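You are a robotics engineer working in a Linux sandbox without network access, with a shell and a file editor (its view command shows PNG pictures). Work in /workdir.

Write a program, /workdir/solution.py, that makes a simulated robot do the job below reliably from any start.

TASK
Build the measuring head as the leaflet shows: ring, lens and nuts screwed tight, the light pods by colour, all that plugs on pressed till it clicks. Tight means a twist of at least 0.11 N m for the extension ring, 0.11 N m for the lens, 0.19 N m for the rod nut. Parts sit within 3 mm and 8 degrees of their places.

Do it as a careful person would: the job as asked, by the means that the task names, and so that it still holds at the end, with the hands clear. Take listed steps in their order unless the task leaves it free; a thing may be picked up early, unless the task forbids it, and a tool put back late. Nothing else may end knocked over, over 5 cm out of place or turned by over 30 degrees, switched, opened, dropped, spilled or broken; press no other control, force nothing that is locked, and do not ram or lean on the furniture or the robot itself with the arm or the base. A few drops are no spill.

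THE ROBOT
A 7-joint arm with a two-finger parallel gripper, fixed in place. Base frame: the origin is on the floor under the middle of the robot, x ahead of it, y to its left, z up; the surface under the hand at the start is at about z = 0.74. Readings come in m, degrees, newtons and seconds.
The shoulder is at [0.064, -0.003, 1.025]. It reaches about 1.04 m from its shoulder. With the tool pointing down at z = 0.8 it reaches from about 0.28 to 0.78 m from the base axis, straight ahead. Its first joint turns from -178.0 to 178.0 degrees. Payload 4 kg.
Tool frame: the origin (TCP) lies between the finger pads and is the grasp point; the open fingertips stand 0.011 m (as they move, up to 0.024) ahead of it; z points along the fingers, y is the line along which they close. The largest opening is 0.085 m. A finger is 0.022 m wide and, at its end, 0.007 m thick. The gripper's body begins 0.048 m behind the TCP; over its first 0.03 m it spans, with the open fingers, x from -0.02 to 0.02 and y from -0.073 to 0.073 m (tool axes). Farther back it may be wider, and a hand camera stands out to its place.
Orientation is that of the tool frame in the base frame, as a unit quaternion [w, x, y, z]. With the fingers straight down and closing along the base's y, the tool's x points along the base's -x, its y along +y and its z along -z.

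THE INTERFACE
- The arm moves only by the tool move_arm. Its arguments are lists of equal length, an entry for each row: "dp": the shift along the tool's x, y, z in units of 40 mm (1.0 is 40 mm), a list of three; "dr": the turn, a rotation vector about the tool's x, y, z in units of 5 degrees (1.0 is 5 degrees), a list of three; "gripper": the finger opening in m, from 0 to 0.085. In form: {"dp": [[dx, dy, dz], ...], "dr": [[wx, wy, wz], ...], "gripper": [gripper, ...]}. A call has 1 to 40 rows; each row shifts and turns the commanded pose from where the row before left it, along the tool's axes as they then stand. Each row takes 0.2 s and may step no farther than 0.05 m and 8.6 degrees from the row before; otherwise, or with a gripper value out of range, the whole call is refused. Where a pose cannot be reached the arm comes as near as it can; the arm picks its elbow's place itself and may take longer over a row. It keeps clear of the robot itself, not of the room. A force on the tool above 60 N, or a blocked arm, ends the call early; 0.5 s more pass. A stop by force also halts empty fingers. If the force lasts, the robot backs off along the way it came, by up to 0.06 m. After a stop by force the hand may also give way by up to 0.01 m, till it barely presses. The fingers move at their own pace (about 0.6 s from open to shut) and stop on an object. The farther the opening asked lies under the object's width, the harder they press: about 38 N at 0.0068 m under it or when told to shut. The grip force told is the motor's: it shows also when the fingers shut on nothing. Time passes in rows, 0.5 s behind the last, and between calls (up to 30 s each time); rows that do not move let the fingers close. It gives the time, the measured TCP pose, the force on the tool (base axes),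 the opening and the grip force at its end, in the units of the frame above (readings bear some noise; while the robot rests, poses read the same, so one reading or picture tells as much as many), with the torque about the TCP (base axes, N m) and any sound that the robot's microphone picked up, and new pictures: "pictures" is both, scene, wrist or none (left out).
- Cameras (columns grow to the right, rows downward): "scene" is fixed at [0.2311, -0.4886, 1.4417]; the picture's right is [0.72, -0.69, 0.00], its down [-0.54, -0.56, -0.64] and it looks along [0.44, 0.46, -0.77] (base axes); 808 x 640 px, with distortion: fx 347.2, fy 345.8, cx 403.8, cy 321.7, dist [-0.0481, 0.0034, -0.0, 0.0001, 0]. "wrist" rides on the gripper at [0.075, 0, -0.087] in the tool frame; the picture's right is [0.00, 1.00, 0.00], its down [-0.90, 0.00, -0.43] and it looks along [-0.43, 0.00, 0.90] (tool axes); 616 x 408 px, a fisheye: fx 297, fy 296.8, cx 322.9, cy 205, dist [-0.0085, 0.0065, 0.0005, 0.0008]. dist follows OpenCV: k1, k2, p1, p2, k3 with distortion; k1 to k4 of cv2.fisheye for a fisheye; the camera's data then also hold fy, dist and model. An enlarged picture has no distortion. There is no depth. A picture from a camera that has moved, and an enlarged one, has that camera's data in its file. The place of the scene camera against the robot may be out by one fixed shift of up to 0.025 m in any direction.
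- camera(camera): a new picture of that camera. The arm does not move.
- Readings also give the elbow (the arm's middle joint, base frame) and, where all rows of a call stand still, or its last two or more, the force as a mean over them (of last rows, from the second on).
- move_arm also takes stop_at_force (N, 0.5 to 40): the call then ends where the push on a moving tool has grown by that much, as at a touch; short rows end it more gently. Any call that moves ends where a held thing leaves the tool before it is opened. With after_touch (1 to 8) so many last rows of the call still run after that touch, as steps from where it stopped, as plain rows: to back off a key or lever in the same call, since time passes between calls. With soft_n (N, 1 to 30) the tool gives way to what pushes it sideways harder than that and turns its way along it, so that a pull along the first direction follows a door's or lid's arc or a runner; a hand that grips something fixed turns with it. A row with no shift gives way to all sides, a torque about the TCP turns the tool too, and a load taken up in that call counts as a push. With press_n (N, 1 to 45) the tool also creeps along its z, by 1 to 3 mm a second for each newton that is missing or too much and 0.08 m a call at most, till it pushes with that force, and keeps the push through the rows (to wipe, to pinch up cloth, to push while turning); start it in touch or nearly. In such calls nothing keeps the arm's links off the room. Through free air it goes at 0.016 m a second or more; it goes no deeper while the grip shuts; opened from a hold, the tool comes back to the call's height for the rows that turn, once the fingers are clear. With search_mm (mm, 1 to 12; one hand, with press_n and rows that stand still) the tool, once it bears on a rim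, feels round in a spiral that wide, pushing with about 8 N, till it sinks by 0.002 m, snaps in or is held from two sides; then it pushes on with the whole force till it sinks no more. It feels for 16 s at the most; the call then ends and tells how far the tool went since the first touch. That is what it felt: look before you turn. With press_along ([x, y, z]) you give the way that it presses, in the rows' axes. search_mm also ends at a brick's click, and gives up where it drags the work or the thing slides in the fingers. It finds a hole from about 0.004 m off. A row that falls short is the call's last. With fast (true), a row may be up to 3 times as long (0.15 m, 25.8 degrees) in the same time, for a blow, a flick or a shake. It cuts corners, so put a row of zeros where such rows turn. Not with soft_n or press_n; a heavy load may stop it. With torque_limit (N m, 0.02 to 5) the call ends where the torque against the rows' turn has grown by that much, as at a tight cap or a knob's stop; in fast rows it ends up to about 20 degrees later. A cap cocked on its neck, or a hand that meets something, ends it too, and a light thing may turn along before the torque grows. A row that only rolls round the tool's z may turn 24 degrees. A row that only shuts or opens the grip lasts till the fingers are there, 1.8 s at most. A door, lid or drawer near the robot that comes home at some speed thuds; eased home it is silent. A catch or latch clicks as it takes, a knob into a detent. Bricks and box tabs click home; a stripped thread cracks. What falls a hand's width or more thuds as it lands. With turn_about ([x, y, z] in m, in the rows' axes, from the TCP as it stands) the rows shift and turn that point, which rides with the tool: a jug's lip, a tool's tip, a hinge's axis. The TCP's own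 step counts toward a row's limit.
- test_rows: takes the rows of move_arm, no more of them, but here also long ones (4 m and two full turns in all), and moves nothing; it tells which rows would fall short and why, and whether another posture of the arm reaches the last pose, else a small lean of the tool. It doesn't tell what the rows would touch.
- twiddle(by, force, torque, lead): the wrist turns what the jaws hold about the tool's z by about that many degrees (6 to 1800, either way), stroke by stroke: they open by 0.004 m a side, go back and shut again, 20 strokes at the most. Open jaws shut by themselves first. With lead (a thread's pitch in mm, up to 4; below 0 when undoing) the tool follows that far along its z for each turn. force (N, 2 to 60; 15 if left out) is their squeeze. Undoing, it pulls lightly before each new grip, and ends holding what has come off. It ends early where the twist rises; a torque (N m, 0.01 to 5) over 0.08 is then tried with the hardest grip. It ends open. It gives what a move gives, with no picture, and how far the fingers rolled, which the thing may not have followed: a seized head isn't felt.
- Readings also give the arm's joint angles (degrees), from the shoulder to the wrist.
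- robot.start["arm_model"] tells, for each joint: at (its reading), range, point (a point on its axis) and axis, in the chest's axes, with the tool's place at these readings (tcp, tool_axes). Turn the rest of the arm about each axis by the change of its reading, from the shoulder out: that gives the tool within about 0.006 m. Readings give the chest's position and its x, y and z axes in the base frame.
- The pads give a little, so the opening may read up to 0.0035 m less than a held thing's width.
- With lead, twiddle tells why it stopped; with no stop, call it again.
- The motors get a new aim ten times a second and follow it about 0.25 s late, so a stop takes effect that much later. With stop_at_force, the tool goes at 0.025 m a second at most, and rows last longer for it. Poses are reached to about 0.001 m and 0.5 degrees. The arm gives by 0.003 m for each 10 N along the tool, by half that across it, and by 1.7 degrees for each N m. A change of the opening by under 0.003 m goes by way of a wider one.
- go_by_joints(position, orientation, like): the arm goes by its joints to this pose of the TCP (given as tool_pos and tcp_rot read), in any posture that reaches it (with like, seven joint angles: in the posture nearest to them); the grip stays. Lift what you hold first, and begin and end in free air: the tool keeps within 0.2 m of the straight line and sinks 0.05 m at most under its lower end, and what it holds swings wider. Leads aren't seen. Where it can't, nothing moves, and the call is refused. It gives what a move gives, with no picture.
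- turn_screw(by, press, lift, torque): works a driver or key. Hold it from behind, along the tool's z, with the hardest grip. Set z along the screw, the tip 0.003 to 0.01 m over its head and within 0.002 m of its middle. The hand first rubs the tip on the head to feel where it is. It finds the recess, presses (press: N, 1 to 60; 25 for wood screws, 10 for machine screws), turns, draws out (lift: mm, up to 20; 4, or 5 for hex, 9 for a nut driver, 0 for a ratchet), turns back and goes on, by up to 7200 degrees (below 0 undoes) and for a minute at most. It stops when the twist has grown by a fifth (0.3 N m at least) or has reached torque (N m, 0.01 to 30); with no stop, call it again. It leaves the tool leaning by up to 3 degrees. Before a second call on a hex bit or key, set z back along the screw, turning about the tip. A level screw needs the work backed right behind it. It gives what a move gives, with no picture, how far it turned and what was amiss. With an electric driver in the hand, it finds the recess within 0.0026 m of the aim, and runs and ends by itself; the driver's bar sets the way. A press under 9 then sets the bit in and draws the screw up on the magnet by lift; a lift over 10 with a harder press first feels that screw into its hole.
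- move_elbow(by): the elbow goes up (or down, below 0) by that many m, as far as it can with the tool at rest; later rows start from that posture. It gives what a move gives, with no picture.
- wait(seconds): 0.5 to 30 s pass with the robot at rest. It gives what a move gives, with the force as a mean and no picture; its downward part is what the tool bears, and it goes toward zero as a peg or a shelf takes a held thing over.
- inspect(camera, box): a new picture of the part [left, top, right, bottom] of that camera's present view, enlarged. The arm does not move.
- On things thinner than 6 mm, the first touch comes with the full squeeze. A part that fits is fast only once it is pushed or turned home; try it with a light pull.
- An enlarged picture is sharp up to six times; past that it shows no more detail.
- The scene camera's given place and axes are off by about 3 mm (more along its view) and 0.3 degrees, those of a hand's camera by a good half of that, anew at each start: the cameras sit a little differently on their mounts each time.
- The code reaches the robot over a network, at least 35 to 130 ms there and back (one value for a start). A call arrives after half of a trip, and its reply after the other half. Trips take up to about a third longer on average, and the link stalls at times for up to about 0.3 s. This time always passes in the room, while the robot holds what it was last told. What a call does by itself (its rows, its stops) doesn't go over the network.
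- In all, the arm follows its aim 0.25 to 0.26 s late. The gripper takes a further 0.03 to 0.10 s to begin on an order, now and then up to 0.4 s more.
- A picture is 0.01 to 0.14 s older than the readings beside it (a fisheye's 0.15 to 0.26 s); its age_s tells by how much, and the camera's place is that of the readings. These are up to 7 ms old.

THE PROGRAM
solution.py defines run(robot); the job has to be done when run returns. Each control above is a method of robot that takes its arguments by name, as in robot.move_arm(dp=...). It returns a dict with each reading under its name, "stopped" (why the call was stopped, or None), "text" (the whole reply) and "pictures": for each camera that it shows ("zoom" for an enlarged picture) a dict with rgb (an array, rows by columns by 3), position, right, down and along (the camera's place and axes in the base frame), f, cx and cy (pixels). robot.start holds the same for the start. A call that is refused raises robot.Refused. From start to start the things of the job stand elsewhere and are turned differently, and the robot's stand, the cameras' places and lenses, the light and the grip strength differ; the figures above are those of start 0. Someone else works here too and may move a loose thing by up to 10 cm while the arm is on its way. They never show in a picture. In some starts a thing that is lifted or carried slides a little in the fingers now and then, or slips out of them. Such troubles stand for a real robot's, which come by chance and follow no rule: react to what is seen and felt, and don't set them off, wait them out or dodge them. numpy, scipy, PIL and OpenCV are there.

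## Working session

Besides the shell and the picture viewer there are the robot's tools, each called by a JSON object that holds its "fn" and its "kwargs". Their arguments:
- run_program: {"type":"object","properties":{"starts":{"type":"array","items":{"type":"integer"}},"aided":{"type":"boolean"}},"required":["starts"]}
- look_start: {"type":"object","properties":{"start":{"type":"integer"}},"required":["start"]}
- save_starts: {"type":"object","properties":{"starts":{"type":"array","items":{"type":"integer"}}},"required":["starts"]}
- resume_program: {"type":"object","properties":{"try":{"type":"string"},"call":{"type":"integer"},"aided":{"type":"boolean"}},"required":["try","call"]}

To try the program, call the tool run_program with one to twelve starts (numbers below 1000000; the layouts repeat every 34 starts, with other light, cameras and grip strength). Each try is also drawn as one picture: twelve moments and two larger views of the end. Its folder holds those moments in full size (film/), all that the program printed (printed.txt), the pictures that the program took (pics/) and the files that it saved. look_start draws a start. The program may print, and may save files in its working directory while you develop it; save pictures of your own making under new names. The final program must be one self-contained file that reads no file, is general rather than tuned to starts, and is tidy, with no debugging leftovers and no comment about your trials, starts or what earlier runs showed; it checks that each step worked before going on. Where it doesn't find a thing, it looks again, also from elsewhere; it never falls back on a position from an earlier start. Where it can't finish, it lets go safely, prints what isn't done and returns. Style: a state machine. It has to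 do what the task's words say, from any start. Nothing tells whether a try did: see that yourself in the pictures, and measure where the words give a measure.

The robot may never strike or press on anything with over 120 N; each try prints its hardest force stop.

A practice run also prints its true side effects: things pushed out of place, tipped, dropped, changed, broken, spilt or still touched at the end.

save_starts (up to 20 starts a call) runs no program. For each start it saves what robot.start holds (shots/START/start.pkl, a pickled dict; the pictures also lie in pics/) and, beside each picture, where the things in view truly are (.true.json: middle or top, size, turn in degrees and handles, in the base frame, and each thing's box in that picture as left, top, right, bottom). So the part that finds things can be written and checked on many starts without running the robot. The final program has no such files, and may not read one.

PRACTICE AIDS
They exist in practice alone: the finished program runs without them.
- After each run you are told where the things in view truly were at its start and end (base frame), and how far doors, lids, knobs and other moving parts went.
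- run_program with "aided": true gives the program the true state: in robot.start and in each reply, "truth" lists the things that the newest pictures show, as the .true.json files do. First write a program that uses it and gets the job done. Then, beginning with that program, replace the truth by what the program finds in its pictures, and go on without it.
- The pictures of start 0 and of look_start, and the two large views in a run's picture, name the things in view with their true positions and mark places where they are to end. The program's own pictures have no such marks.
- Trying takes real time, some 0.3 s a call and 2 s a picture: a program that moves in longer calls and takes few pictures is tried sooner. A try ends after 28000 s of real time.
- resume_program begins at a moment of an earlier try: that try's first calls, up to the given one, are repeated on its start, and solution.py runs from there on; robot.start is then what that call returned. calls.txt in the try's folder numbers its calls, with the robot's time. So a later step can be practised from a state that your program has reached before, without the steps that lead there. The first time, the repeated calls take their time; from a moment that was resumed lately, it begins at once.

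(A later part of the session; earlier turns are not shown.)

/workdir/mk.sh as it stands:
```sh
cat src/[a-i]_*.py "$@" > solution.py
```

```bash
cd /workdir; cat src/i_job.py | tail -n +331; cat devlog.py devdrop.py
```

```text
        self.come_down(task.tool)
        arm.move(shift(*task.way) @ task.tool, step=20, stop_at_force=15)
        task.thing.pose = shift(*along * max(0.0, (arm.pose - task.tool)[:3, 3] @ along - PLAY)) @ task.thing.pose
        arm.go(shift(*-6 * along) @ arm.pose, step=5)
        self.rise(90, rest=2)
        self.look_round(task.thing.middle)
        return self.choose

    def carry(self):
        """Brings the held part over its goal, and measures how it lies in the fingers."""
        task, part = self.task, self.task.thing.part
        if task.purpose == "pluck" or not self.choose_goal():
            return self.drop_off
        goal = self.goal
        self.travel(goal @ inverse(task.held), 12 + part.entry * (task.purpose == "mount"))
        if not self.holds():
            return self.recover
        slide = self.measure_slide()
        if np.isinf(slide):
            return self.drop_off
        self.look_round(goal[:3, 3])
        if not self.choose_goal() or self.goal is not goal or slide > 3:
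            self.effort += 1
            return self.carry
        return self.insert if task.purpose == "mount" else self.set_down

    def set_down(self):
        """Sets the held part on the table. If something is in the way there, another spot is taken."""
        thing, tool = self.task.thing, self.goal @ inverse(self.task.held)
        try:
            self.come_down(shift(z=4) @ tool)
        except Stopped:
            if self.arm.pose[2, 3] > tool[2, 3] + 8:
                self.task.lane, self.goal = (*self.task.lane, apply(self.goal, skin_of(thing.part.shape))), None
                return self.recover
        self.arm.press(4, rows=6)
        thing.pose = shift(*(self.arm.pose - tool)[:2, 3]) @ self.goal
        self.let_go()
        self.bench.loose.append(thing)
        self.rise(70, rest=2)
        self.look_round(thing.middle)
        return self.choose

    def drop_off(self):
        """Puts a part that hangs askew down on a free spot, however it may come to lie."""
        self.effort += 1
        self.lay_down_anyhow()
        return self.choose

    def lay_down_anyhow(self):
        self.arm.move(rest=3)
        if self.has_load():
            spot = Room(self.bench).free_spots(self.task.thing.part.shape, self.arm.pose[:3, 3])[0]
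            tool = self.station_over(spot, 0, 0)
            tool = shift(z=TABLE - min(lowest(shape, tool @ pose) for shape, pose in self.carried())) @ tool
            self.travel(tool)
            self.arm.move(shift(z=3) @ tool, step=20, stop_at_force=4)
            self.arm.press(3, rows=6)
            self.let_go()
        self.lose()

    def insert(self):
        """Sets the held part onto its seat, feeling for the way in where it has to."""
        arm, part = self.arm, self.task.thing.part
        tool = self.goal @ inverse(self.task.held)
        entry = shift(z=part.entry + 2) @ tool
        self.come_down(shift(z=1) @ entry)
        arm.settle(entry, 0.45, 0.3 if part.period == 360 else 0.8)
        if not self.holds() or self.measure_slide() > 1:
            return self.recover
        firm = min(0.6 * arm.squeeze, 25) if part.joint == "plug" else 10
        arm.clicked = self.fast = self.pushed = False
        if part.joint == "screw":
            arm.press(5, rows=8)
            return self.screw
        if part.joint == "slide":
            arm.move(shift(z=2) @ tool, step=20, stop_at_force=5)
        for force, options in ((0.4 * firm, {}), (0.7 * firm, {}), (firm, {"search_mm": 3}), (firm, {})):
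            if not self.holds():
                return self.recover
            arm.press(force, **options)
            self.fast = arm.clicked if part.joint == "plug" else arm.pose[2, 3] < tool[2, 3] + 1.5
            if self.fast:
                break
        self.task.tries += 1
        stuck = not self.fast and self.holds() and arm.pose[2, 3] > tool[2, 3] + 2.5
        if stuck and (part.joint == "slide" or self.task.tries < 2):
            arm.press(1.5, rows=3)
            self.effort += 1
            return self.carry
        self.let_go()
        self.leave_on_seat()
        return self.check

    def screw(self):
        """Turns the part down its thread till the twist is well over what counts as tight."""
        part = self.task.thing.part
        self.leave_on_seat()
        for spare in [0.09] * int(part.entry / part.lead / 2.5 + 1) + [0.04]:
            stopped = self.arm.twiddle(1800, part.twist + spare, part.lead)
            if stopped:
                self.fast = "torque" in stopped
                break
        return self.check

    def check(self):
        """Looks whether the part sits on its seat. If so, and if it clicked or came tight, the step is done."""
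        bench, thing, part = self.bench, self.unchecked, self.unchecked.part
        self.rise(30, rest=2)
        bench.forget(thing)
        self.unchecked = None
        thing.pose, share = measure_seated(part, self.goal, bench.prepare(self.look_at(part.shape, self.goal)))
        home = share > 0.35 and abs(thing.pose[2, 3] - self.goal[2, 3]) < 2
        if (home and (self.fast or part.joint == "slide")) or (self.fast and part.joint == "plug"):
            thing.pose = self.goal
            bench.mounted.append(thing)
            self.steps.pop(0)
            self.effort, self.headroom, bench.refuted = 0, 0.0, []
        elif share > 0.35 and part.joint == "plug" and not self.pushed:
            return self.push
        elif share > 0.35:
            if thing.kind == "filter" and thing.kind in bench.fallen:
                # A filter looks the same both ways up, but plugs on only one way.
                thing.pose = thing.pose @ shift(z=part.body.z1) @ UPSIDE_DOWN
            bench.loose.append(thing)
        return self.choose

    def push(self):
        """Presses a part that has not clicked yet with the fingertips."""
        arm, thing = self.arm, self.task.thing
        tool = self.goal @ shift(z=thing.pose[2, 3] - self.goal[2, 3]) @ inverse(self.task.held)
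        arm.set_grip(self.task.width - 9)
        above = shift(z=highest(thing.part.shape, thing.pose) + 4 - lowest(hand_shape(round(arm.grip))[:2], tool))
        arm.clicked, self.pushed = False, True
        self.leave_on_seat()
        self.come_down(above @ tool)
        for force in (10, 25, 40):
            if not arm.clicked:
                arm.press(force)
        arm.press(1.5, rows=3)
        self.fast = arm.clicked
        return self.check

    def read_rings(self):
        """Measures the bridge as the nuts have clamped it, and reads which pod goes where."""
        bridge = next(thing for thing in self.bench.mounted if thing.kind == "bridge")
        self.travel(self.station_over(bridge.middle, 170 + 20 * (self.effort % 4), (90, -90, 0)[self.effort % 3]))
        view = self.arm.look(bridge.middle, 220)
        view.maps = colour_maps(view, self.bench.tint)
        for thing in self.bench.mounted:
            if thing.kind == "nut":
                view.blind(thing.part.shape, thing.pose)
        pose, share = measure_resting(bridge, view)
        self.steps = pod_steps(pose, view) if share > 0.35 else []
        self.effort = 0 if self.steps else self.effort + 1
        return self.choose

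    def recover(self):
        """After a bump or a slip: sees what is still in the fingers, and goes on from higher up."""
        self.effort += 1
        if not self.steps:
            return self.choose if self.bench and self.bench.mounted else self.survey
        self.arm.move(rest=3)
        if self.bench.held and not self.has_load():
            self.lose()
            self.fast = self.pushed = False
            if self.goal is not None and self.task.purpose == "mount" and gap(self.task.thing.pose, self.goal) < 10:
                self.leave_on_seat()
            return self.choose
        if self.bench.held and self.on_thread():
            return self.draw_off
        self.headroom += 30
        self.rise(30)
        return self.choose if not self.bench.held else self.carry if self.holds() else self.drop_off

    def give_up(self):
        """Puts down what is held, stands clear and tells what is left."""
        try:
            if self.bench and self.bench.held:
                self.lay_down_anyhow()
            if self.bench:
                self.rise(100)
        except (Stopped, self.arm.robot.Refused) as trouble:
            print("Could not stand clear:", trouble)
        kinds = [kind for kind, part in PARTS.items() for _ in range(part.count)]
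        for thing in self.bench.mounted if self.bench else ():
            kinds.remove(thing.kind)
        print("Not done:", ", ".join(kinds) or "standing clear")

    def finish(self):
        self.rise(100)
        print("The measuring head is built.")


def run(robot):
    Job(robot).run()


# ================= DEV LOGGING (not part of the final program)
import time as _time, traceback as _tb
np.set_printoptions(suppress=True,precision=2,linewidth=220)
_L=open('log.txt','w'); _J=[None]; _N={'calls':0,'pics':0,'t':0.0,'truth':[]}
def log(*a): print('%5.0f c%-4d'%(_N['t'],_N['calls']),*a,file=_L,flush=True)
_NAMES={'camera':'camera','extension ring':'ring','lens':'lens','filter':'filter','line laser':'laser','light driver':'driver','spacer tube':'tube','rod nut':'nut','light pod':'pod','light bridge':'bridge'}
def _true(kind,point):
    c=[t for t in _N['truth'] if _NAMES.get(t['name'])==kind.split()[-1]]
    if not c: return ''
    t=min(c,key=lambda t:np.linalg.norm(np.array(t['centre'])*1000-point))
    return 'TRUE-EST %s tilt %s yaw %s'%(np.round(np.array(t['centre'])*1000-point,1),t['tilt'],t['yaw'])
_DROP=[0.0]; _RNG=np.random.default_rng(); _DONE=set(); _REC=[]
import pickle as _pk
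def _inject(f,k):
    j=_J[0]
    if j.bench and j.bench.held and 'press_n' not in k and k['gripper'][0]==0 and len(j.bench.mounted) not in _DONE:
        for i,p in enumerate(k['dp']):
            dt=max(0.2,np.linalg.norm(p)*40/25 if 'stop_at_force' in k else 0)
            near=gap(j.arm.pose@shift(*40*np.sum(k['dp'][:i+1],0)),j.steps[0][1])
            if _RNG.random()<dt*_DROP[0]*(12 if 12<near<110 else 1) and (i>1 or j.arm.pose[2,3]-j.task.tool[2,3]>12):
                _DONE.add(len(j.bench.mounted)); n=min(i+2,len(k['dp'])); w=min(0.085,(j.arm.width+9)/1000)
                f(**{**k,'dp':k['dp'][:n],'dr':k['dr'][:n],'gripper':[0.0]*i+[w]*(n-i)}); _N['calls']+=1
                r=dict(f(dp=[[0,0,0]],dr=[[0,0,0]],gripper=[0.0])); r['stopped']='INJECTED DROP'
                log('DROP',j.task.thing.kind,'at',(inverse(j.bench.plate)@shift(*np.array(r['tool_pos'])*1000))[:3,3].round())
                return r
    return f(**k)
def _truths(kind):
    b=_J[0].bench
    return [(np.round(apply(inverse(b.plate),np.array(t['centre'])*1000)).tolist(),t['tilt']) for t in _N['truth'] if _NAMES.get(t['name'])==kind.split()[-1]]
_look=Arm.look
def _look2(self,point,size):
    v=_look(self,point,size); j=_J[0]; b=j.bench
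    if b: _REC.append(dict(pic=_N['pics'],call=_N['calls'],state=_N.get('state'),given=v.given,width=self.width,me=self.mount_error.copy(),point=point,sought=j.sought,truth=_N['truth'],plate=b.plate,tint=b.tint,leaflet=b.leaflet,rack=b.rack,
        loose=[(t.kind,t.pose) for t in b.loose],mounted=[(t.kind,t.pose) for t in b.mounted],held=(b.held.kind,j.task.held,j.task.width) if b.held else None,goal=j.goal,kind=j.task.thing.kind if j.task else None))
    if b and _N.get('state')=='search': log('    truth pic%d'%_N['pics'],j.sought,_truths(j.sought))
    return v
Arm.look=_look2
class _Spy:
    def __init__(s,r): s._r=r; s.start=r.start; s.Refused=r.Refused
    def __getattr__(s,n):
        f=getattr(s._r,n)
        def g(**k):
            try: r=_inject(f,k) if n=='move_arm' and _DROP[0] else f(**k)
            except s.Refused as e: log('REFUSED',n,e); raise
            _N['calls']+=1; _N['t']=r.get('time',_N['t'])
            if r.get('truth'): _N['truth']=r['truth']
            if n=='inspect': _N['pics']+=1; return r
            o={a:b for a,b in k.items() if a not in('dp','dr','gripper','press_along','stop_at_force')}
            extra={a:b for a,b in r.items() if a not in ('text','time','tool_pos','tcp_rot','contact_force','wrist_torque','width','gripper_force','joint angles','elbow','chest position','chest axes','truth','pictures','arm_model',"joints allow a turn about the tool's z of",'stops so far','mean force') and b is not None}
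            if o or extra:
                j=_J[0]; d=''
                if j and j.goal is not None and j.task is not None:
                    d='off %s'%np.round(np.array(r['tool_pos'])*1000-(j.goal@inverse(j.task.held))[:3,3],1)
                log('   ',n,o,d,'F',r.get('mean force',r['contact_force']),'w %.1f'%(1000*r['width']),r['gripper_force'],extra or '')
            return r
        return g
def _wrap(name,show):
    f=globals()[name]
    def g(*a,**k):
        r=f(*a,**k)
        if _N.get('state')!='examine': log('   ',name,'pic%d'%_N['pics'],show(r,*a))
        return r
    globals()[name]=g
_wrap('calibrate',lambda r,p,v,m:(r[0][:3,3],round(yaw_of(r[0]),2),round(r[1],2),m))
_wrap('find_plate',lambda r,v:round(r[0],2)); _wrap('find_leaflet',lambda r,*a:round(r[0],2))
_wrap("measure_resting",lambda r,t,v,*o:'%s moved %s share %.2f %s'%(t.kind,(r[0]-t.pose)[:2,3],r[1],_true(t.kind,apply(r[0],middle_of(t.part.shape)))))
_wrap('measure_held',lambda r,s,h,v,w:'change %s turn %s share %.2f %s'%(apply(r[0],middle_of(s))-apply(h,middle_of(s)),rotation_vector(r[0]@inverse(h)),r[1],_true(_J[0].task.thing.kind,apply(v.tool@r[0],middle_of(s)))))
_wrap('measure_seated',lambda r,p,s,v:'off %s share %.2f %s'%((inverse(s)@r[0])[:3,3],r[1],_true(_J[0].task.thing.kind,apply(s,middle_of(p.shape)))))
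_wrap('pod_steps',lambda r,b,v:[(k,(inverse(b)@p)[:2,3].round()) for k,p in r])
def _method(cls,name,after):
    f=getattr(cls,name)
    def g(self,*a,**k):
        before=list(getattr(self,'loose',[])); r=f(self,*a,**k); after(self,before,*a); return r
    setattr(cls,name,g)
def _diff(b,before,*a):
    new=[t for t in b.loose if t not in before]; gone=[t for t in before if t not in b.loose]
    if new or gone: log('    pic%d'%_N['pics'],'new',[(t.kind,(inverse(b.plate)@t.pose)[:3,3].round().tolist(),round(lean_of(t.pose)),round(t.score,2)) for t in new],'gone',[(t.kind,round(t.score,2)) for t in gone],'missing',b.missing())
_method(Bench,'search',_diff)
def _ident(b,before,kind,point,views):
    new=[t for t in b.loose if t not in before]
    log('    identify pic%d'%_N['pics'],kind,'lead',apply(inverse(b.plate),point).round(),[(apply(inverse(b.plate),t.middle).round().tolist(),round(lean_of(t.pose)),_true(kind,t.middle)) for t in new] or ('REFUTED',_truths(kind)))
_method(Bench,'identify',_ident)
_f=Bench.forget
def _forget(b,t):
    if t.score<0.22: log('    FORGET pic%d'%_N['pics'],t.kind,round(t.score,2))
    _f(b,t)
Bench.forget=_forget
def _state(name):
    f=getattr(Job,name)
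    def g(self):
        t=self.task; d=''; _N['state']=name
        if name in('search','examine'): d=self.sought
        if name in("grasp","shove"): d='%s %s r%.0f az%.0f z%.0f roll%.0f tilt%.0f'%(t.thing.kind,getattr(t,'purpose','drag'),*polar(t.tool)[[1,0,2,3]],tilt_of(t.tool))
        if name in('insert','set_down'): d='%s roll%.0f tilt%.0f j%s'%(t.thing.kind,polar(self.arm.pose)[3],tilt_of(self.arm.pose),np.round(self.arm.joints).astype(int).tolist())
        if name not in('choose','approach','carry','screw','check') or self.effort>1: log(name.upper(),d,'e%d'%self.effort)
        try: return f(self)
        except Stopped as e: log('  STOPPED in',name,e,self.arm.pose[:3,3],self.arm.joints); raise
    g.__name__=name; setattr(Job,name,g)
for _n in 'survey take_stock choose search examine approach grasp draw_off shove carry set_down drop_off insert screw check push read_rings recover give_up finish'.split(): _state(_n)
def run(robot):
    t=_time.time(); _J[0]=Job(_Spy(robot))
    try: _J[0].run()
    except Exception: log(_tb.format_exc()); print('CRASH')
    _pk.dump(_REC,open('record.pkl','wb'))
    log('END real %.0f s cpu %.0f pics %d'%(_time.time()-t,_time.process_time(),_N['pics']))

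_DROP[0]=1/9.0
_give=Job.give_up
def _skip(self):
    if not self.steps or self.steps[0][0] in('camera','tube','bridge'): return _give(self)
    _give(self); n={'ring':3,'lens':2}.get(self.steps[0][0],1)
    for _ in range(n):
        kind,seat=self.steps.pop(0); log('SKIP',kind); self.bench.mounted.append(Thing(kind,seat@shift(z=-300)))
    self.effort=self.headroom=0; self.sought=self.vantages=self.unchecked=self.bench.held=None
    return self.choose
Job.give_up=_skip
```

```bash
cd /workdir; cp -r src src_v3; sh mk.sh devlog.py devdrop.py; python -c "import ast;ast.parse(open('solution.py').read())"
```

```text
(no output)
```

{"fn": "run_program", "kwargs": {"starts": [103,107,131,127], "aided": true}}

```text
start 103: the program ran to its end; ended at 1487 s after 629 calls; force stops 0; side effects: none; picture: runs/024_start103/film.png
truly, at the start (base frame, m): spacer tube middle [0.307, 0.641, 0.785], turned -45.0 degrees; spacer tube middle [0.339, 0.608, 0.785], turned -45.0 degrees; light bridge middle [0.739, 0.133, 0.748], turned 16.0 degrees; camera middle [0.254, 0.573, 0.755], turned 88.0 degrees; extension ring middle [0.174, 0.499, 0.748], turned -54.0 degrees; lens middle [0.085, 0.562, 0.758], turned -173.0 degrees; filter middle [0.305, 0.739, 0.745], turned -96.0 degrees; line laser middle [0.329, 0.295, 0.761], turned -146.0 degrees; line laser middle [0.466, 0.343, 0.773], turned 138.0 degrees; light driver middle [0.436, 0.488, 0.749], turned -61.0 degrees; rod nut middle [0.395, 0.285, 0.747], turned 121.0 degrees; rod nut middle [0.517, 0.179, 0.747], turned -44.0 degrees; light pod middle [0.516, 0.023, 0.747], turned -56.0 degrees; light pod middle [0.467, 0.235, 0.747], turned 144.0 degrees; light pod middle [0.604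, 0.062, 0.747], turned 13.0 degrees; light pod middle [0.487, 0.122, 0.747], turned 103.0 degrees
truly, at the end (base frame, m): spacer tube middle [0.399, 0.447, 0.787], turned -61.0 degrees; spacer tube middle [0.083, 0.543, 0.748], turned -97.0 degrees; light bridge middle [0.739, 0.133, 0.748], turned 16.0 degrees; camera middle [0.125, 0.481, 0.755], turned -137.0 degrees; extension ring middle [0.125, 0.481, 0.777], turned -9.0 degrees; lens middle [0.125, 0.481, 0.802], turned 155.0 degrees; filter middle [0.305, 0.739, 0.745], turned -96.0 degrees; line laser middle [0.382, 0.388, 0.773], turned -146.0 degrees; line laser middle [0.455, 0.314, 0.773], turned -77.0 degrees; light driver middle [0.419, 0.351, 0.761], turned -45.0 degrees; rod nut middle [0.395, 0.285, 0.747], turned 121.0 degrees; rod nut middle [0.517, 0.179, 0.747], turned -44.0 degrees; light pod middle [0.516, 0.023, 0.747], turned -56.0 degrees; light pod middle [0.467, 0.235, 0.747], turned 144.0 degrees; light pod middle [0.604, 0.062, 0.747], turned 13.0 degrees; light pod middle [0.487, 0.122, 0.747], turned 103.0 degrees
Not done: lens, filter, driver, laser, laser, tube, tube, bridge, nut, nut, white pod, blue pod, green pod, red pod
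Not done: tube, bridge, nut, nut, white pod, blue pod, green pod, red pod

start 107: the program ran to its end; ended at 3261 s after 1094 calls; force stops 0; side effects: none; picture: runs/024_start107/film.png
truly, at the start (base frame, m): spacer tube middle [0.323, 0.594, 0.785], turned -80.0 degrees; spacer tube middle [0.331, 0.548, 0.785], turned -80.0 degrees; light bridge middle [0.825, 0.179, 0.748], turned -153.0 degrees; camera middle [0.362, 0.238, 0.755], turned 56.0 degrees; extension ring middle [0.172, 0.406, 0.748], turned -110.0 degrees; lens middle [0.254, 0.451, 0.758], turned -109.0 degrees; filter middle [0.158, 0.584, 0.745], turned 165.0 degrees; line laser middle [0.164, 0.507, 0.761], turned 122.0 degrees; line laser middle [0.371, 0.372, 0.759], turned -145.0 degrees; light driver middle [0.058, 0.487, 0.749], turned 58.0 degrees; rod nut middle [0.663, 0.214, 0.747], turned -105.0 degrees; rod nut middle [0.64, 0.269, 0.747], turned -44.0 degrees; light pod middle [0.593, 0.146, 0.747], turned 45.0 degrees; light pod middle [0.45, 0.105, 0.747], turned -38.0 degrees; light pod middle [0.621, -0.043, 0.747], turned -159.0 degrees; light pod middle [0.578, 0.069, 0.747], turned -41.0 degrees
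truly, at the end (base frame, m): spacer tube middle [0.399, 0.376, 0.787], turned -94.0 degrees; spacer tube middle [0.514, 0.26, 0.787], turned -134.0 degrees; light bridge middle [0.556, 0.313, 0.755], turned -59.0 degrees; camera middle [0.451, 0.313, 0.767], turned 45.0 degrees; extension ring middle [0.451, 0.313, 0.786], turned 86.0 degrees; lens middle [0.451, 0.313, 0.809], turned -25.0 degrees; filter middle [0.451, 0.313, 0.827], turned 25.0 degrees; line laser middle [0.455, 0.243, 0.773], turned 120.0 degrees; line laser middle [0.382, 0.317, 0.773], turned 119.0 degrees; light driver middle [0.419, 0.28, 0.761], turned -45.0 degrees; rod nut middle [0.663, 0.214, 0.747], turned -105.0 degrees; rod nut middle [0.141, 0.482, 0.747], turned -10.0 degrees; light pod middle [0.535, -0.026, 0.747], turned 30.0 degrees; light pod middle [0.056, 0.481, 0.747], turned 62.0 degrees; light pod middle [0.621, -0.043, 0.747], turned -159.0 degrees; light pod middle [0.578, 0.069, 0.747], turned -41.0 degrees
Not done: bridge, nut, nut, white pod, blue pod, green pod, red pod

start 131: the program ran to its end; ended at 2027 s after 848 calls; force stops 0; side effects: none; picture: runs/024_start131/film.png
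truly, at the start (base frame, m): spacer tube middle [0.3, 0.658, 0.785], turned -69.0 degrees; spacer tube middle [0.317, 0.615, 0.785], turned -69.0 degrees; light bridge middle [0.76, 0.116, 0.748], turned -135.0 degrees; camera middle [0.419, 0.476, 0.755], turned -142.0 degrees; extension ring middle [0.209, 0.4, 0.748], turned -124.0 degrees; lens middle [0.093, 0.59, 0.758], turned -124.0 degrees; filter middle [0.588, 0.386, 0.745], turned -102.0 degrees; line laser middle [0.205, 0.543, 0.761], turned 158.0 degrees; line laser middle [0.551, 0.441, 0.761], turned -59.0 degrees; light driver middle [0.36, 0.239, 0.749], turned 124.0 degrees; rod nut middle [0.529, 0.193, 0.748], turned -80.0 degrees; rod nut middle [0.634, 0.093, 0.747], turned 74.0 degrees; light pod middle [0.444, 0.058, 0.747], turned 138.0 degrees; light pod middle [0.47, 0.112, 0.747], turned 51.0 degrees; light pod middle [0.598, -0.085, 0.747], turned -69.0 degrees; light pod middle [0.584, 0.074, 0.747], turned 118.0 degrees
truly, at the end (base frame, m): spacer tube middle [0.515, 0.26, 0.787], turned -92.0 degrees; spacer tube middle [0.398, 0.376, 0.787], turned -115.0 degrees; light bridge middle [0.451, 0.313, 0.83], turned -45.0 degrees; camera middle [0.451, 0.313, 0.767], turned -135.0 degrees; extension ring middle [0.451, 0.313, 0.786], turned -72.0 degrees; lens middle [0.451, 0.313, 0.809], turned -167.0 degrees; filter middle [0.451, 0.313, 0.827], turned 70.0 degrees; line laser middle [0.382, 0.317, 0.773], turned 127.0 degrees; line laser middle [0.455, 0.243, 0.773], turned 170.0 degrees; light driver middle [0.419, 0.28, 0.761], turned 135.0 degrees; rod nut middle [0.515, 0.26, 0.839], turned -130.0 degrees; rod nut middle [0.399, 0.376, 0.839], turned 79.0 degrees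; light pod middle [0.415, 0.324, 0.84], turned 110.0 degrees; light pod middle [0.462, 0.278, 0.84], turned 44.0 degrees; light pod middle [0.486, 0.302, 0.84], turned -23.0 degrees; light pod middle [0.439, 0.348, 0.84], turned 113.0 degrees
The measuring head is built.

start 127: the program ran to its end; ended at 878 s after 405 calls; force stops 0; side effects: head spacer1 is still touched; picture: runs/024_start127/film.png
truly, at the start (base frame, m): spacer tube middle [0.292, 0.613, 0.785], turned -17.0 degrees; spacer tube middle [0.336, 0.6, 0.785], turned -17.0 degrees; light bridge middle [0.819, 0.286, 0.748], turned 134.0 degrees; camera middle [0.424, 0.24, 0.755], turned 42.0 degrees; extension ring middle [0.322, 0.442, 0.748], turned -20.0 degrees; lens middle [0.21, 0.626, 0.758], turned 176.0 degrees; filter middle [0.245, 0.674, 0.745], turned 55.0 degrees; line laser middle [0.293, 0.739, 0.761], turned -126.0 degrees; line laser middle [0.367, 0.365, 0.761], turned 86.0 degrees; light driver middle [0.208, 0.432, 0.749], turned -137.0 degrees; rod nut middle [0.696, 0.284, 0.747], turned -168.0 degrees; rod nut middle [0.765, 0.197, 0.747], turned -169.0 degrees; light pod middle [0.557, 0.095, 0.747], turned -161.0 degrees; light pod middle [0.605, 0.257, 0.747], turned -120.0 degrees; light pod middle [0.742, 0.109, 0.747], turned 76.0 degrees; light pod middle [0.594, 0.118, 0.747], turned 3.0 degrees
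truly, at the end (base frame, m): spacer tube middle [0.292, 0.613, 0.785], turned -17.0 degrees; spacer tube middle [0.469, 0.447, 0.787], turned -33.0 degrees; camera middle [0.522, 0.383, 0.767], turned 45.0 degrees; extension ring middle [0.522, 0.383, 0.786], turned -35.0 degrees; lens middle [0.522, 0.383, 0.809], turned 154.0 degrees; filter middle [0.522, 0.383, 0.827], turned 24.0 degrees; line laser middle [0.526, 0.314, 0.773], turned 163.0 degrees; line laser middle [0.452, 0.388, 0.773], turned 86.0 degrees; light driver middle [0.489, 0.351, 0.761], turned -45.0 degrees; rod nut middle [0.696, 0.284, 0.747], turned -168.0 degrees; light pod middle [0.557, 0.095, 0.747], turned -161.0 degrees; light pod middle [0.605, 0.257, 0.747], turned -120.0 degrees; light pod middle [0.742, 0.109, 0.747], turned 76.0 degrees; light pod middle [0.594, 0.118, 0.747], turned 3.0 degrees; peg board middle [0.358, 0.593, 0.749], turned -17.0 degrees; leaflet middle [0.706, 0.658, 0.873], turned -50.0 degrees
Could not stand clear: stopped in row 5: the arm was blocked (hand on something outside); the commanded pose is now the measured one
Not done: tube, tube, bridge, nut, nut, white pod, blue pod, green pod, red pod
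```

```bash
cd /workdir; cat lg.sh; for s in 103 107 131 127; do echo == $s; grep -c . runs/024_start$s/log.txt; grep -E "DROP |SKIP|GIVE_UP|STOPPED|END|Traceback" runs/024_start$s/log.txt | cut -c1-170; done
```

```text
# compact log view
sed -e 's/np.float64//g' -e "s/'stopped in row [0-9]*': .*//" -e 's/  */ /g' -e "s/'by': 1800, 'force': 15, //" -e 's/move_arm //' -e 's/the twist at the wrist rose to the torque asked for/TIGHT/' -e "s/'press_n': /p/" "$1" | grep -v -E "CHOOSE|APPROACH|CARRY|CHECK|SCREW|p1.5" | cut -c1-${2:-190}
== 103
435
   74 c37   DROP laser at [ 40. -16. 125.]
   76 c38     STOPPED in carry INJECTED DROP [467.6 342.8 865.1] [58.5, 42.6, 32.6, 84.2, -24.8, 60.5, 9.7]
  220 c106  DROP ring at [ -2.   3. 116.]
  224 c107    STOPPED in carry INJECTED DROP [451.5 386.4 856.1] [61.4, 45.2, 31.0, 80.3, -24.6, 61.6, 19.1]
  384 c151  DROP lens at [ -0.  -2. 115.]
  389 c152    STOPPED in carry INJECTED DROP [449.5 382.  855.2] [40.0, 42.4, -7.6, 81.1, 6.1, 56.6, -4.0]
  823 c264    STOPPED in insert stopped in row 2: the force on the tool changed by as much as was asked; the commanded pose now lies on the row's line, as far along as th
  830 c270    STOPPED in insert stopped in row 2: the force on the tool changed by as much as was asked; the commanded pose now lies on the row's line, as far along as th
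  836 c276    STOPPED in insert stopped in row 2: the force on the tool changed by as much as was asked; the commanded pose now lies on the row's line, as far along as th
  844 c282    STOPPED in insert stopped in row 2: the force on the tool changed by as much as was asked; the commanded pose now lies on the row's line, as far along as th
  851 c288    STOPPED in insert stopped in row 2: the force on the tool changed by as much as was asked; the commanded pose now lies on the row's line, as far along as th
  859 c294    STOPPED in insert stopped in row 2: the force on the tool changed by as much as was asked; the commanded pose now lies on the row's line, as far along as th
  868 c301    STOPPED in insert stopped in row 2: the force on the tool changed by as much as was asked; the commanded pose now lies on the row's line, as far along as th
  876 c307    STOPPED in insert stopped in row 2: the force on the tool changed by as much as was asked; the commanded pose now lies on the row's line, as far along as th
  884 c313    STOPPED in insert stopped in row 2: the force on the tool changed by as much as was asked; the commanded pose now lies on the row's line, as far along as th
  893 c319    STOPPED in insert stopped in row 2: the force on the tool changed by as much as was asked; the commanded pose now lies on the row's line, as far along as th
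  904 c327    STOPPED in insert stopped in row 2: the force on the tool changed by as much as was asked; the commanded pose now lies on the row's line, as far along as th
  913 c333    STOPPED in insert stopped in row 2: the force on the tool changed by as much as was asked; the commanded pose now lies on the row's line, as far along as th
  914 c334  GIVE_UP  e17
  930 c342  SKIP lens
  930 c342  SKIP filter
  948 c356  DROP driver at [-304. -157.  106.]
 1000 c396  DROP laser at [ -24. -148.  112.]
 1002 c397    STOPPED in carry INJECTED DROP [328.9 295.3 852.3] [54.2, 27.2, 9.0, 112.0, -6.0, 41.2, 3.3]
 1072 c438  DROP laser at [-217.  -59.  121.]
 1074 c439    STOPPED in carry INJECTED DROP [255.7 494.9 861.3] [21.9, 52.2, -44.8, 92.2, -5.6, 43.2, 92.0]
 1187 c502  DROP tube at [-80.   5. 195.]
 1190 c503    STOPPED in carry INJECTED DROP [397.9 443.5 934.5] [42.7, 40.3, -18.9, 71.2, 12.8, 70.5, -1.7]
 1329 c568  DROP tube at [-356. -139.  158.]
 1332 c569    STOPPED in carry INJECTED DROP [100.6 536.7 897.7] [77.6, 41.1, -27.7, 81.8, 34.8, 65.7, 54.8]
 1440 c600    STOPPED in grasp stopped in row 3: the force on the tool changed by as much as was asked; the commanded pose now lies on the row's line, as far along as the
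 1448 c605    STOPPED in grasp stopped in row 3: the force on the tool changed by as much as was asked; the commanded pose now lies on the row's line, as far along as the
 1457 c611    STOPPED in grasp stopped in row 3: the force on the tool changed by as much as was asked; the commanded pose now lies on the row's line, as far along as the
 1465 c616    STOPPED in grasp stopped in row 3: the force on the tool changed by as much as was asked; the commanded pose now lies on the row's line, as far along as the
 1474 c621    STOPPED in grasp stopped in row 3: the force on the tool changed by as much as was asked; the commanded pose now lies on the row's line, as far along as the
 1483 c626    STOPPED in grasp stopped in row 3: the force on the tool changed by as much as was asked; the commanded pose now lies on the row's line, as far along as the
 1486 c628  GIVE_UP  e17
 1487 c629  END real 2273 s cpu 314 pics 207
== 107
676
   76 c36   DROP laser at [-106.  -13.  113.]
   78 c37     STOPPED in carry INJECTED DROP [367.  378.9 852.5] [35.8, 43.9, -35.7, 89.7, 37.1, 63.5, 40.3]
  172 c91   DROP ring at [-187. -120.  118.]
  175 c92     STOPPED in carry INJECTED DROP [234.  359.9 858. ] [42.2, 30.5, -30.7, 110.4, 21.6, 44.8, -18.7]
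  392 c170  DROP lens at [ -3. -34. 113.]
  396 c171    STOPPED in carry INJECTED DROP [425.1 291.  852.8] [31.2, 34.6, -11.0, 98.2, 8.5, 48.0, -0.7]
  622 c250  DROP filter at [ -12. -100.  136.]
  627 c251    STOPPED in carry INJECTED DROP [372.2 250.3 875.8] [31.6, 25.2, -9.2, 109.9, 5.2, 45.0, 1.5]
  802 c339    STOPPED in check stopped in row 3: the held thing left the tool; the commanded pose is now the measured one [451.1 312.6 868.1] [20.5, 37.4, -27.9, 94.0, 21
  915 c412  DROP driver at [ -2. -44.  56.]
  921 c413    STOPPED in insert INJECTED DROP [418.9 283.  795.7] [16.7, 44.0, -33.2, 102.4, 33.3, 43.6, -22.3]
  923 c415    STOPPED in check stopped in row 3: the held thing left the tool; the commanded pose is now the measured one [418.1 282.5 805.2] [16.3, 43.0, -33.7, 102.2, 3
 1076 c494  DROP laser at [-53. -48. 124.]
 1080 c495    STOPPED in carry INJECTED DROP [379.3 315.9 864.4] [11.5, 43.3, -54.2, 100.1, 41.0, 58.6, -36.4]
 1206 c573  DROP laser at [-340.  -28.   70.]
 1340 c648  DROP tube at [-81.   7. 197.]
 1343 c649    STOPPED in carry INJECTED DROP [398.8 374.5 936.5] [24.3, 38.0, -40.5, 82.9, 25.3, 68.3, -22.8]
 1428 c690  DROP tube at [-163.  109.  123.]
 1431 c691    STOPPED in carry INJECTED DROP [413.1 504.5 863. ] [19.2, 66.9, -42.9, 57.7, -4.8, 71.1, -35.3]
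 1637 c770  DROP bridge at [ 36.  29. 147.]
 1642 c771    STOPPED in carry INJECTED DROP [497.3 307.9 886.5] [-5.9, 59.0, -67.1, 79.0, 36.8, 69.1, 65.1]
 3229 c1093 GIVE_UP  e18
 3261 c1094 END real 6240 s cpu 2151 pics 366
== 131
495
   76 c37   DROP camera at [-23.  20. 111.]
   79 c38     STOPPED in carry INJECTED DROP [449.  343.2 851.1] [50.9, 40.0, 15.8, 87.6, -12.3, 54.3, 12.2]
  226 c109  DROP ring at [ -6. -65. 118.]
  229 c110    STOPPED in carry INJECTED DROP [400.4 270.7 858.4] [19.8, 33.3, -27.2, 103.8, 19.8, 47.6, -11.6]
  527 c191  DROP filter at [  1.  -1. 136.]
  530 c192    STOPPED in carry INJECTED DROP [450.7 311.  875.9] [33.8, 35.8, -7.6, 89.8, 5.8, 54.9, 1.8]
  610 c237    STOPPED in check stopped in row 3: the held thing left the tool; the commanded pose is now the measured one [451.7 313.2 867. ] [31.9, 37.8, -10.7, 88.3, 7.
  727 c310  DROP driver at [ -13. -118.   95.]
  730 c311    STOPPED in carry INJECTED DROP [358.2 238.3 834.9] [34.7, 27.8, -5.2, 116.0, 4.4, 36.1, -8.6]
  813 c349  DROP laser at [-46. -11. 154.]
  816 c350    STOPPED in carry INJECTED DROP [410.9 337.7 894. ] [33.9, 33.8, -15.5, 90.9, 10.3, 56.8, -7.6]
  890 c391  DROP laser at [-221.  -39.  107.]
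  896 c392    STOPPED in drop_off INJECTED DROP [266.8 441.4 846.9] [50.8, 38.9, -22.5, 94.1, 18.6, 50.7, -15.8]
 1030 c471  DROP tube at [-109.   29.  198.]
 1033 c472    STOPPED in carry INJECTED DROP [394.1 410.2 937.7] [35.0, 37.8, -27.9, 77.8, 17.9, 68.7, -17.2]
 1128 c520  DROP tube at [ 83.   6. 140.]
 1153 c537  DROP bridge at [  0.  -0. 125.]
 1156 c538    STOPPED in insert INJECTED DROP [450.9 312.  865.4] [3.0, 49.9, -54.0, 87.8, 32.3, 61.4, 73.2]
 1170 c550  DROP nut at [113. -20. 149.]
 1173 c551    STOPPED in carry INJECTED DROP [516.7 218.4 888.7] [1.2, 42.3, -42.1, 86.8, 30.6, 62.7, 47.4]
 1514 c635  DROP nut at [ 83.   8. 149.]
 1518 c636    STOPPED in carry INJECTED DROP [515.4 259.6 888.9] [24.6, 37.6, -8.4, 83.6, 6.1, 59.2, -4.6]
 1827 c719  DROP white pod at [ 206. -151.  148.]
 1830 c720    STOPPED in carry INJECTED DROP [489.5  60.4 887.5] [5.4, 27.3, -3.7, 102.9, 2.6, 49.7, 4.6]
 1914 c776  DROP green pod at [ 90. -57. 147.]
 1917 c777    STOPPED in carry INJECTED DROP [473.6 208.5 886.5] [16.9, 31.6, -14.4, 96.6, 9.3, 53.0, -11.2]
 1975 c815  DROP red pod at [-34. -17. 153.]
 1979 c816    STOPPED in carry INJECTED DROP [415.1 325.  893.3] [26.0, 34.7, -25.8, 92.2, 17.3, 56.9, -12.3]
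 2027 c848  END real 2944 s cpu 288 pics 253
== 127
252
  219 c77   DROP lens at [-188. -114.  114.]
  222 c78     STOPPED in carry INJECTED DROP [308.6 435.6 854.3] [50.8, 38.5, -15.1, 90.8, 11.9, 52.2, -8.5]
  374 c112    STOPPED in carry stopped in row 3: the held thing left the tool; the commanded pose is now the measured one [242.  663.9 878. ] [71.5, 64.2, -13.1, 30.8, 11
  434 c147  DROP filter at [ -6. -66. 139.]
  438 c148    STOPPED in carry INJECTED DROP [470.9 341.1 878.7] [32.2, 39.9, -12.7, 81.9, 9.5, 59.1, -1.8]
  502 c189  DROP driver at [-186. -126.  127.]
  505 c190    STOPPED in carry INJECTED DROP [301.6 425.6 867. ] [41.4, 39.0, -30.3, 92.0, 22.4, 55.1, 25.2]
  690 c288  DROP laser at [ 16. -47. 124.]
  694 c289    STOPPED in carry INJECTED DROP [499.6 338.1 863.8] [25.6, 44.9, -22.0, 77.7, 17.7, 60.9, -2.7]
  824 c371  DROP tube at [-82.  10. 107.]
  832 c374    STOPPED in check stopped in row 5: the arm was blocked (hand on something outside); the commanded pose is now the measured one [470.6 448.2 846.6] [37.6, 53
  835 c376    STOPPED in recover stopped in row 3: the arm was blocked (hand on something outside); the commanded pose is now the measured one [470.9 448.4 846.6] [37.9, 
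  838 c378    STOPPED in recover stopped in row 3: the arm was blocked (hand on something outside); the commanded pose is now the measured one [471.2 448.6 846.5] [38.3, 
  840 c380    STOPPED in recover stopped in row 3: the arm was blocked (hand on something outside); the commanded pose is now the measured one [471.5 448.8 846.5] [38.7, 
  843 c382    STOPPED in recover stopped in row 3: the arm was blocked (hand on something outside); the commanded pose is now the measured one [471.7 449.1 846.6] [39.1, 
  846 c384    STOPPED in recover stopped in row 3: the arm was blocked (hand on something outside); the commanded pose is now the measured one [472.  449.3 846.7] [39.6, 
  849 c386    STOPPED in recover stopped in row 3: the arm was blocked (hand on something outside); the commanded pose is now the measured one [472.3 449.6 846.8] [40.1, 
  852 c388    STOPPED in recover stopped in row 3: the arm was blocked (hand on something outside); the commanded pose is now the measured one [472.5 449.8 846.8] [40.5, 
  855 c390    STOPPED in recover stopped in row 3: the arm was blocked (hand on something outside); the commanded pose is now the measured one [472.5 449.9 846.9] [40.9, 
  858 c392    STOPPED in recover stopped in row 3: the arm was blocked (hand on something outside); the commanded pose is now the measured one [472.8 450.1 847. ] [41.3, 
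  861 c394    STOPPED in recover stopped in row 3: the arm was blocked (hand on something outside); the commanded pose is now the measured one [473.  450.4 847. ] [41.8, 
  864 c396    STOPPED in recover stopped in row 3: the arm was blocked (hand on something outside); the commanded pose is now the measured one [473.3 450.5 847. ] [42.3, 
  867 c398    STOPPED in recover stopped in row 3: the arm was blocked (hand on something outside); the commanded pose is now the measured one [473.5 450.8 847. ] [42.8, 
  870 c400    STOPPED in recover stopped in row 3: the arm was blocked (hand on something outside); the commanded pose is now the measured one [473.7 450.9 847.1] [43.3, 
  873 c402    STOPPED in recover stopped in row 3: the arm was blocked (hand on something outside); the commanded pose is now the measured one [474.  451.2 847.3] [43.6, 
  876 c404    STOPPED in recover stopped in row 3: the arm was blocked (hand on something outside); the commanded pose is now the measured one [474.  451.2 847.3] [43.7, 
  876 c404  GIVE_UP  e17
  878 c405  END real 1370 s cpu 130 pics 124
```

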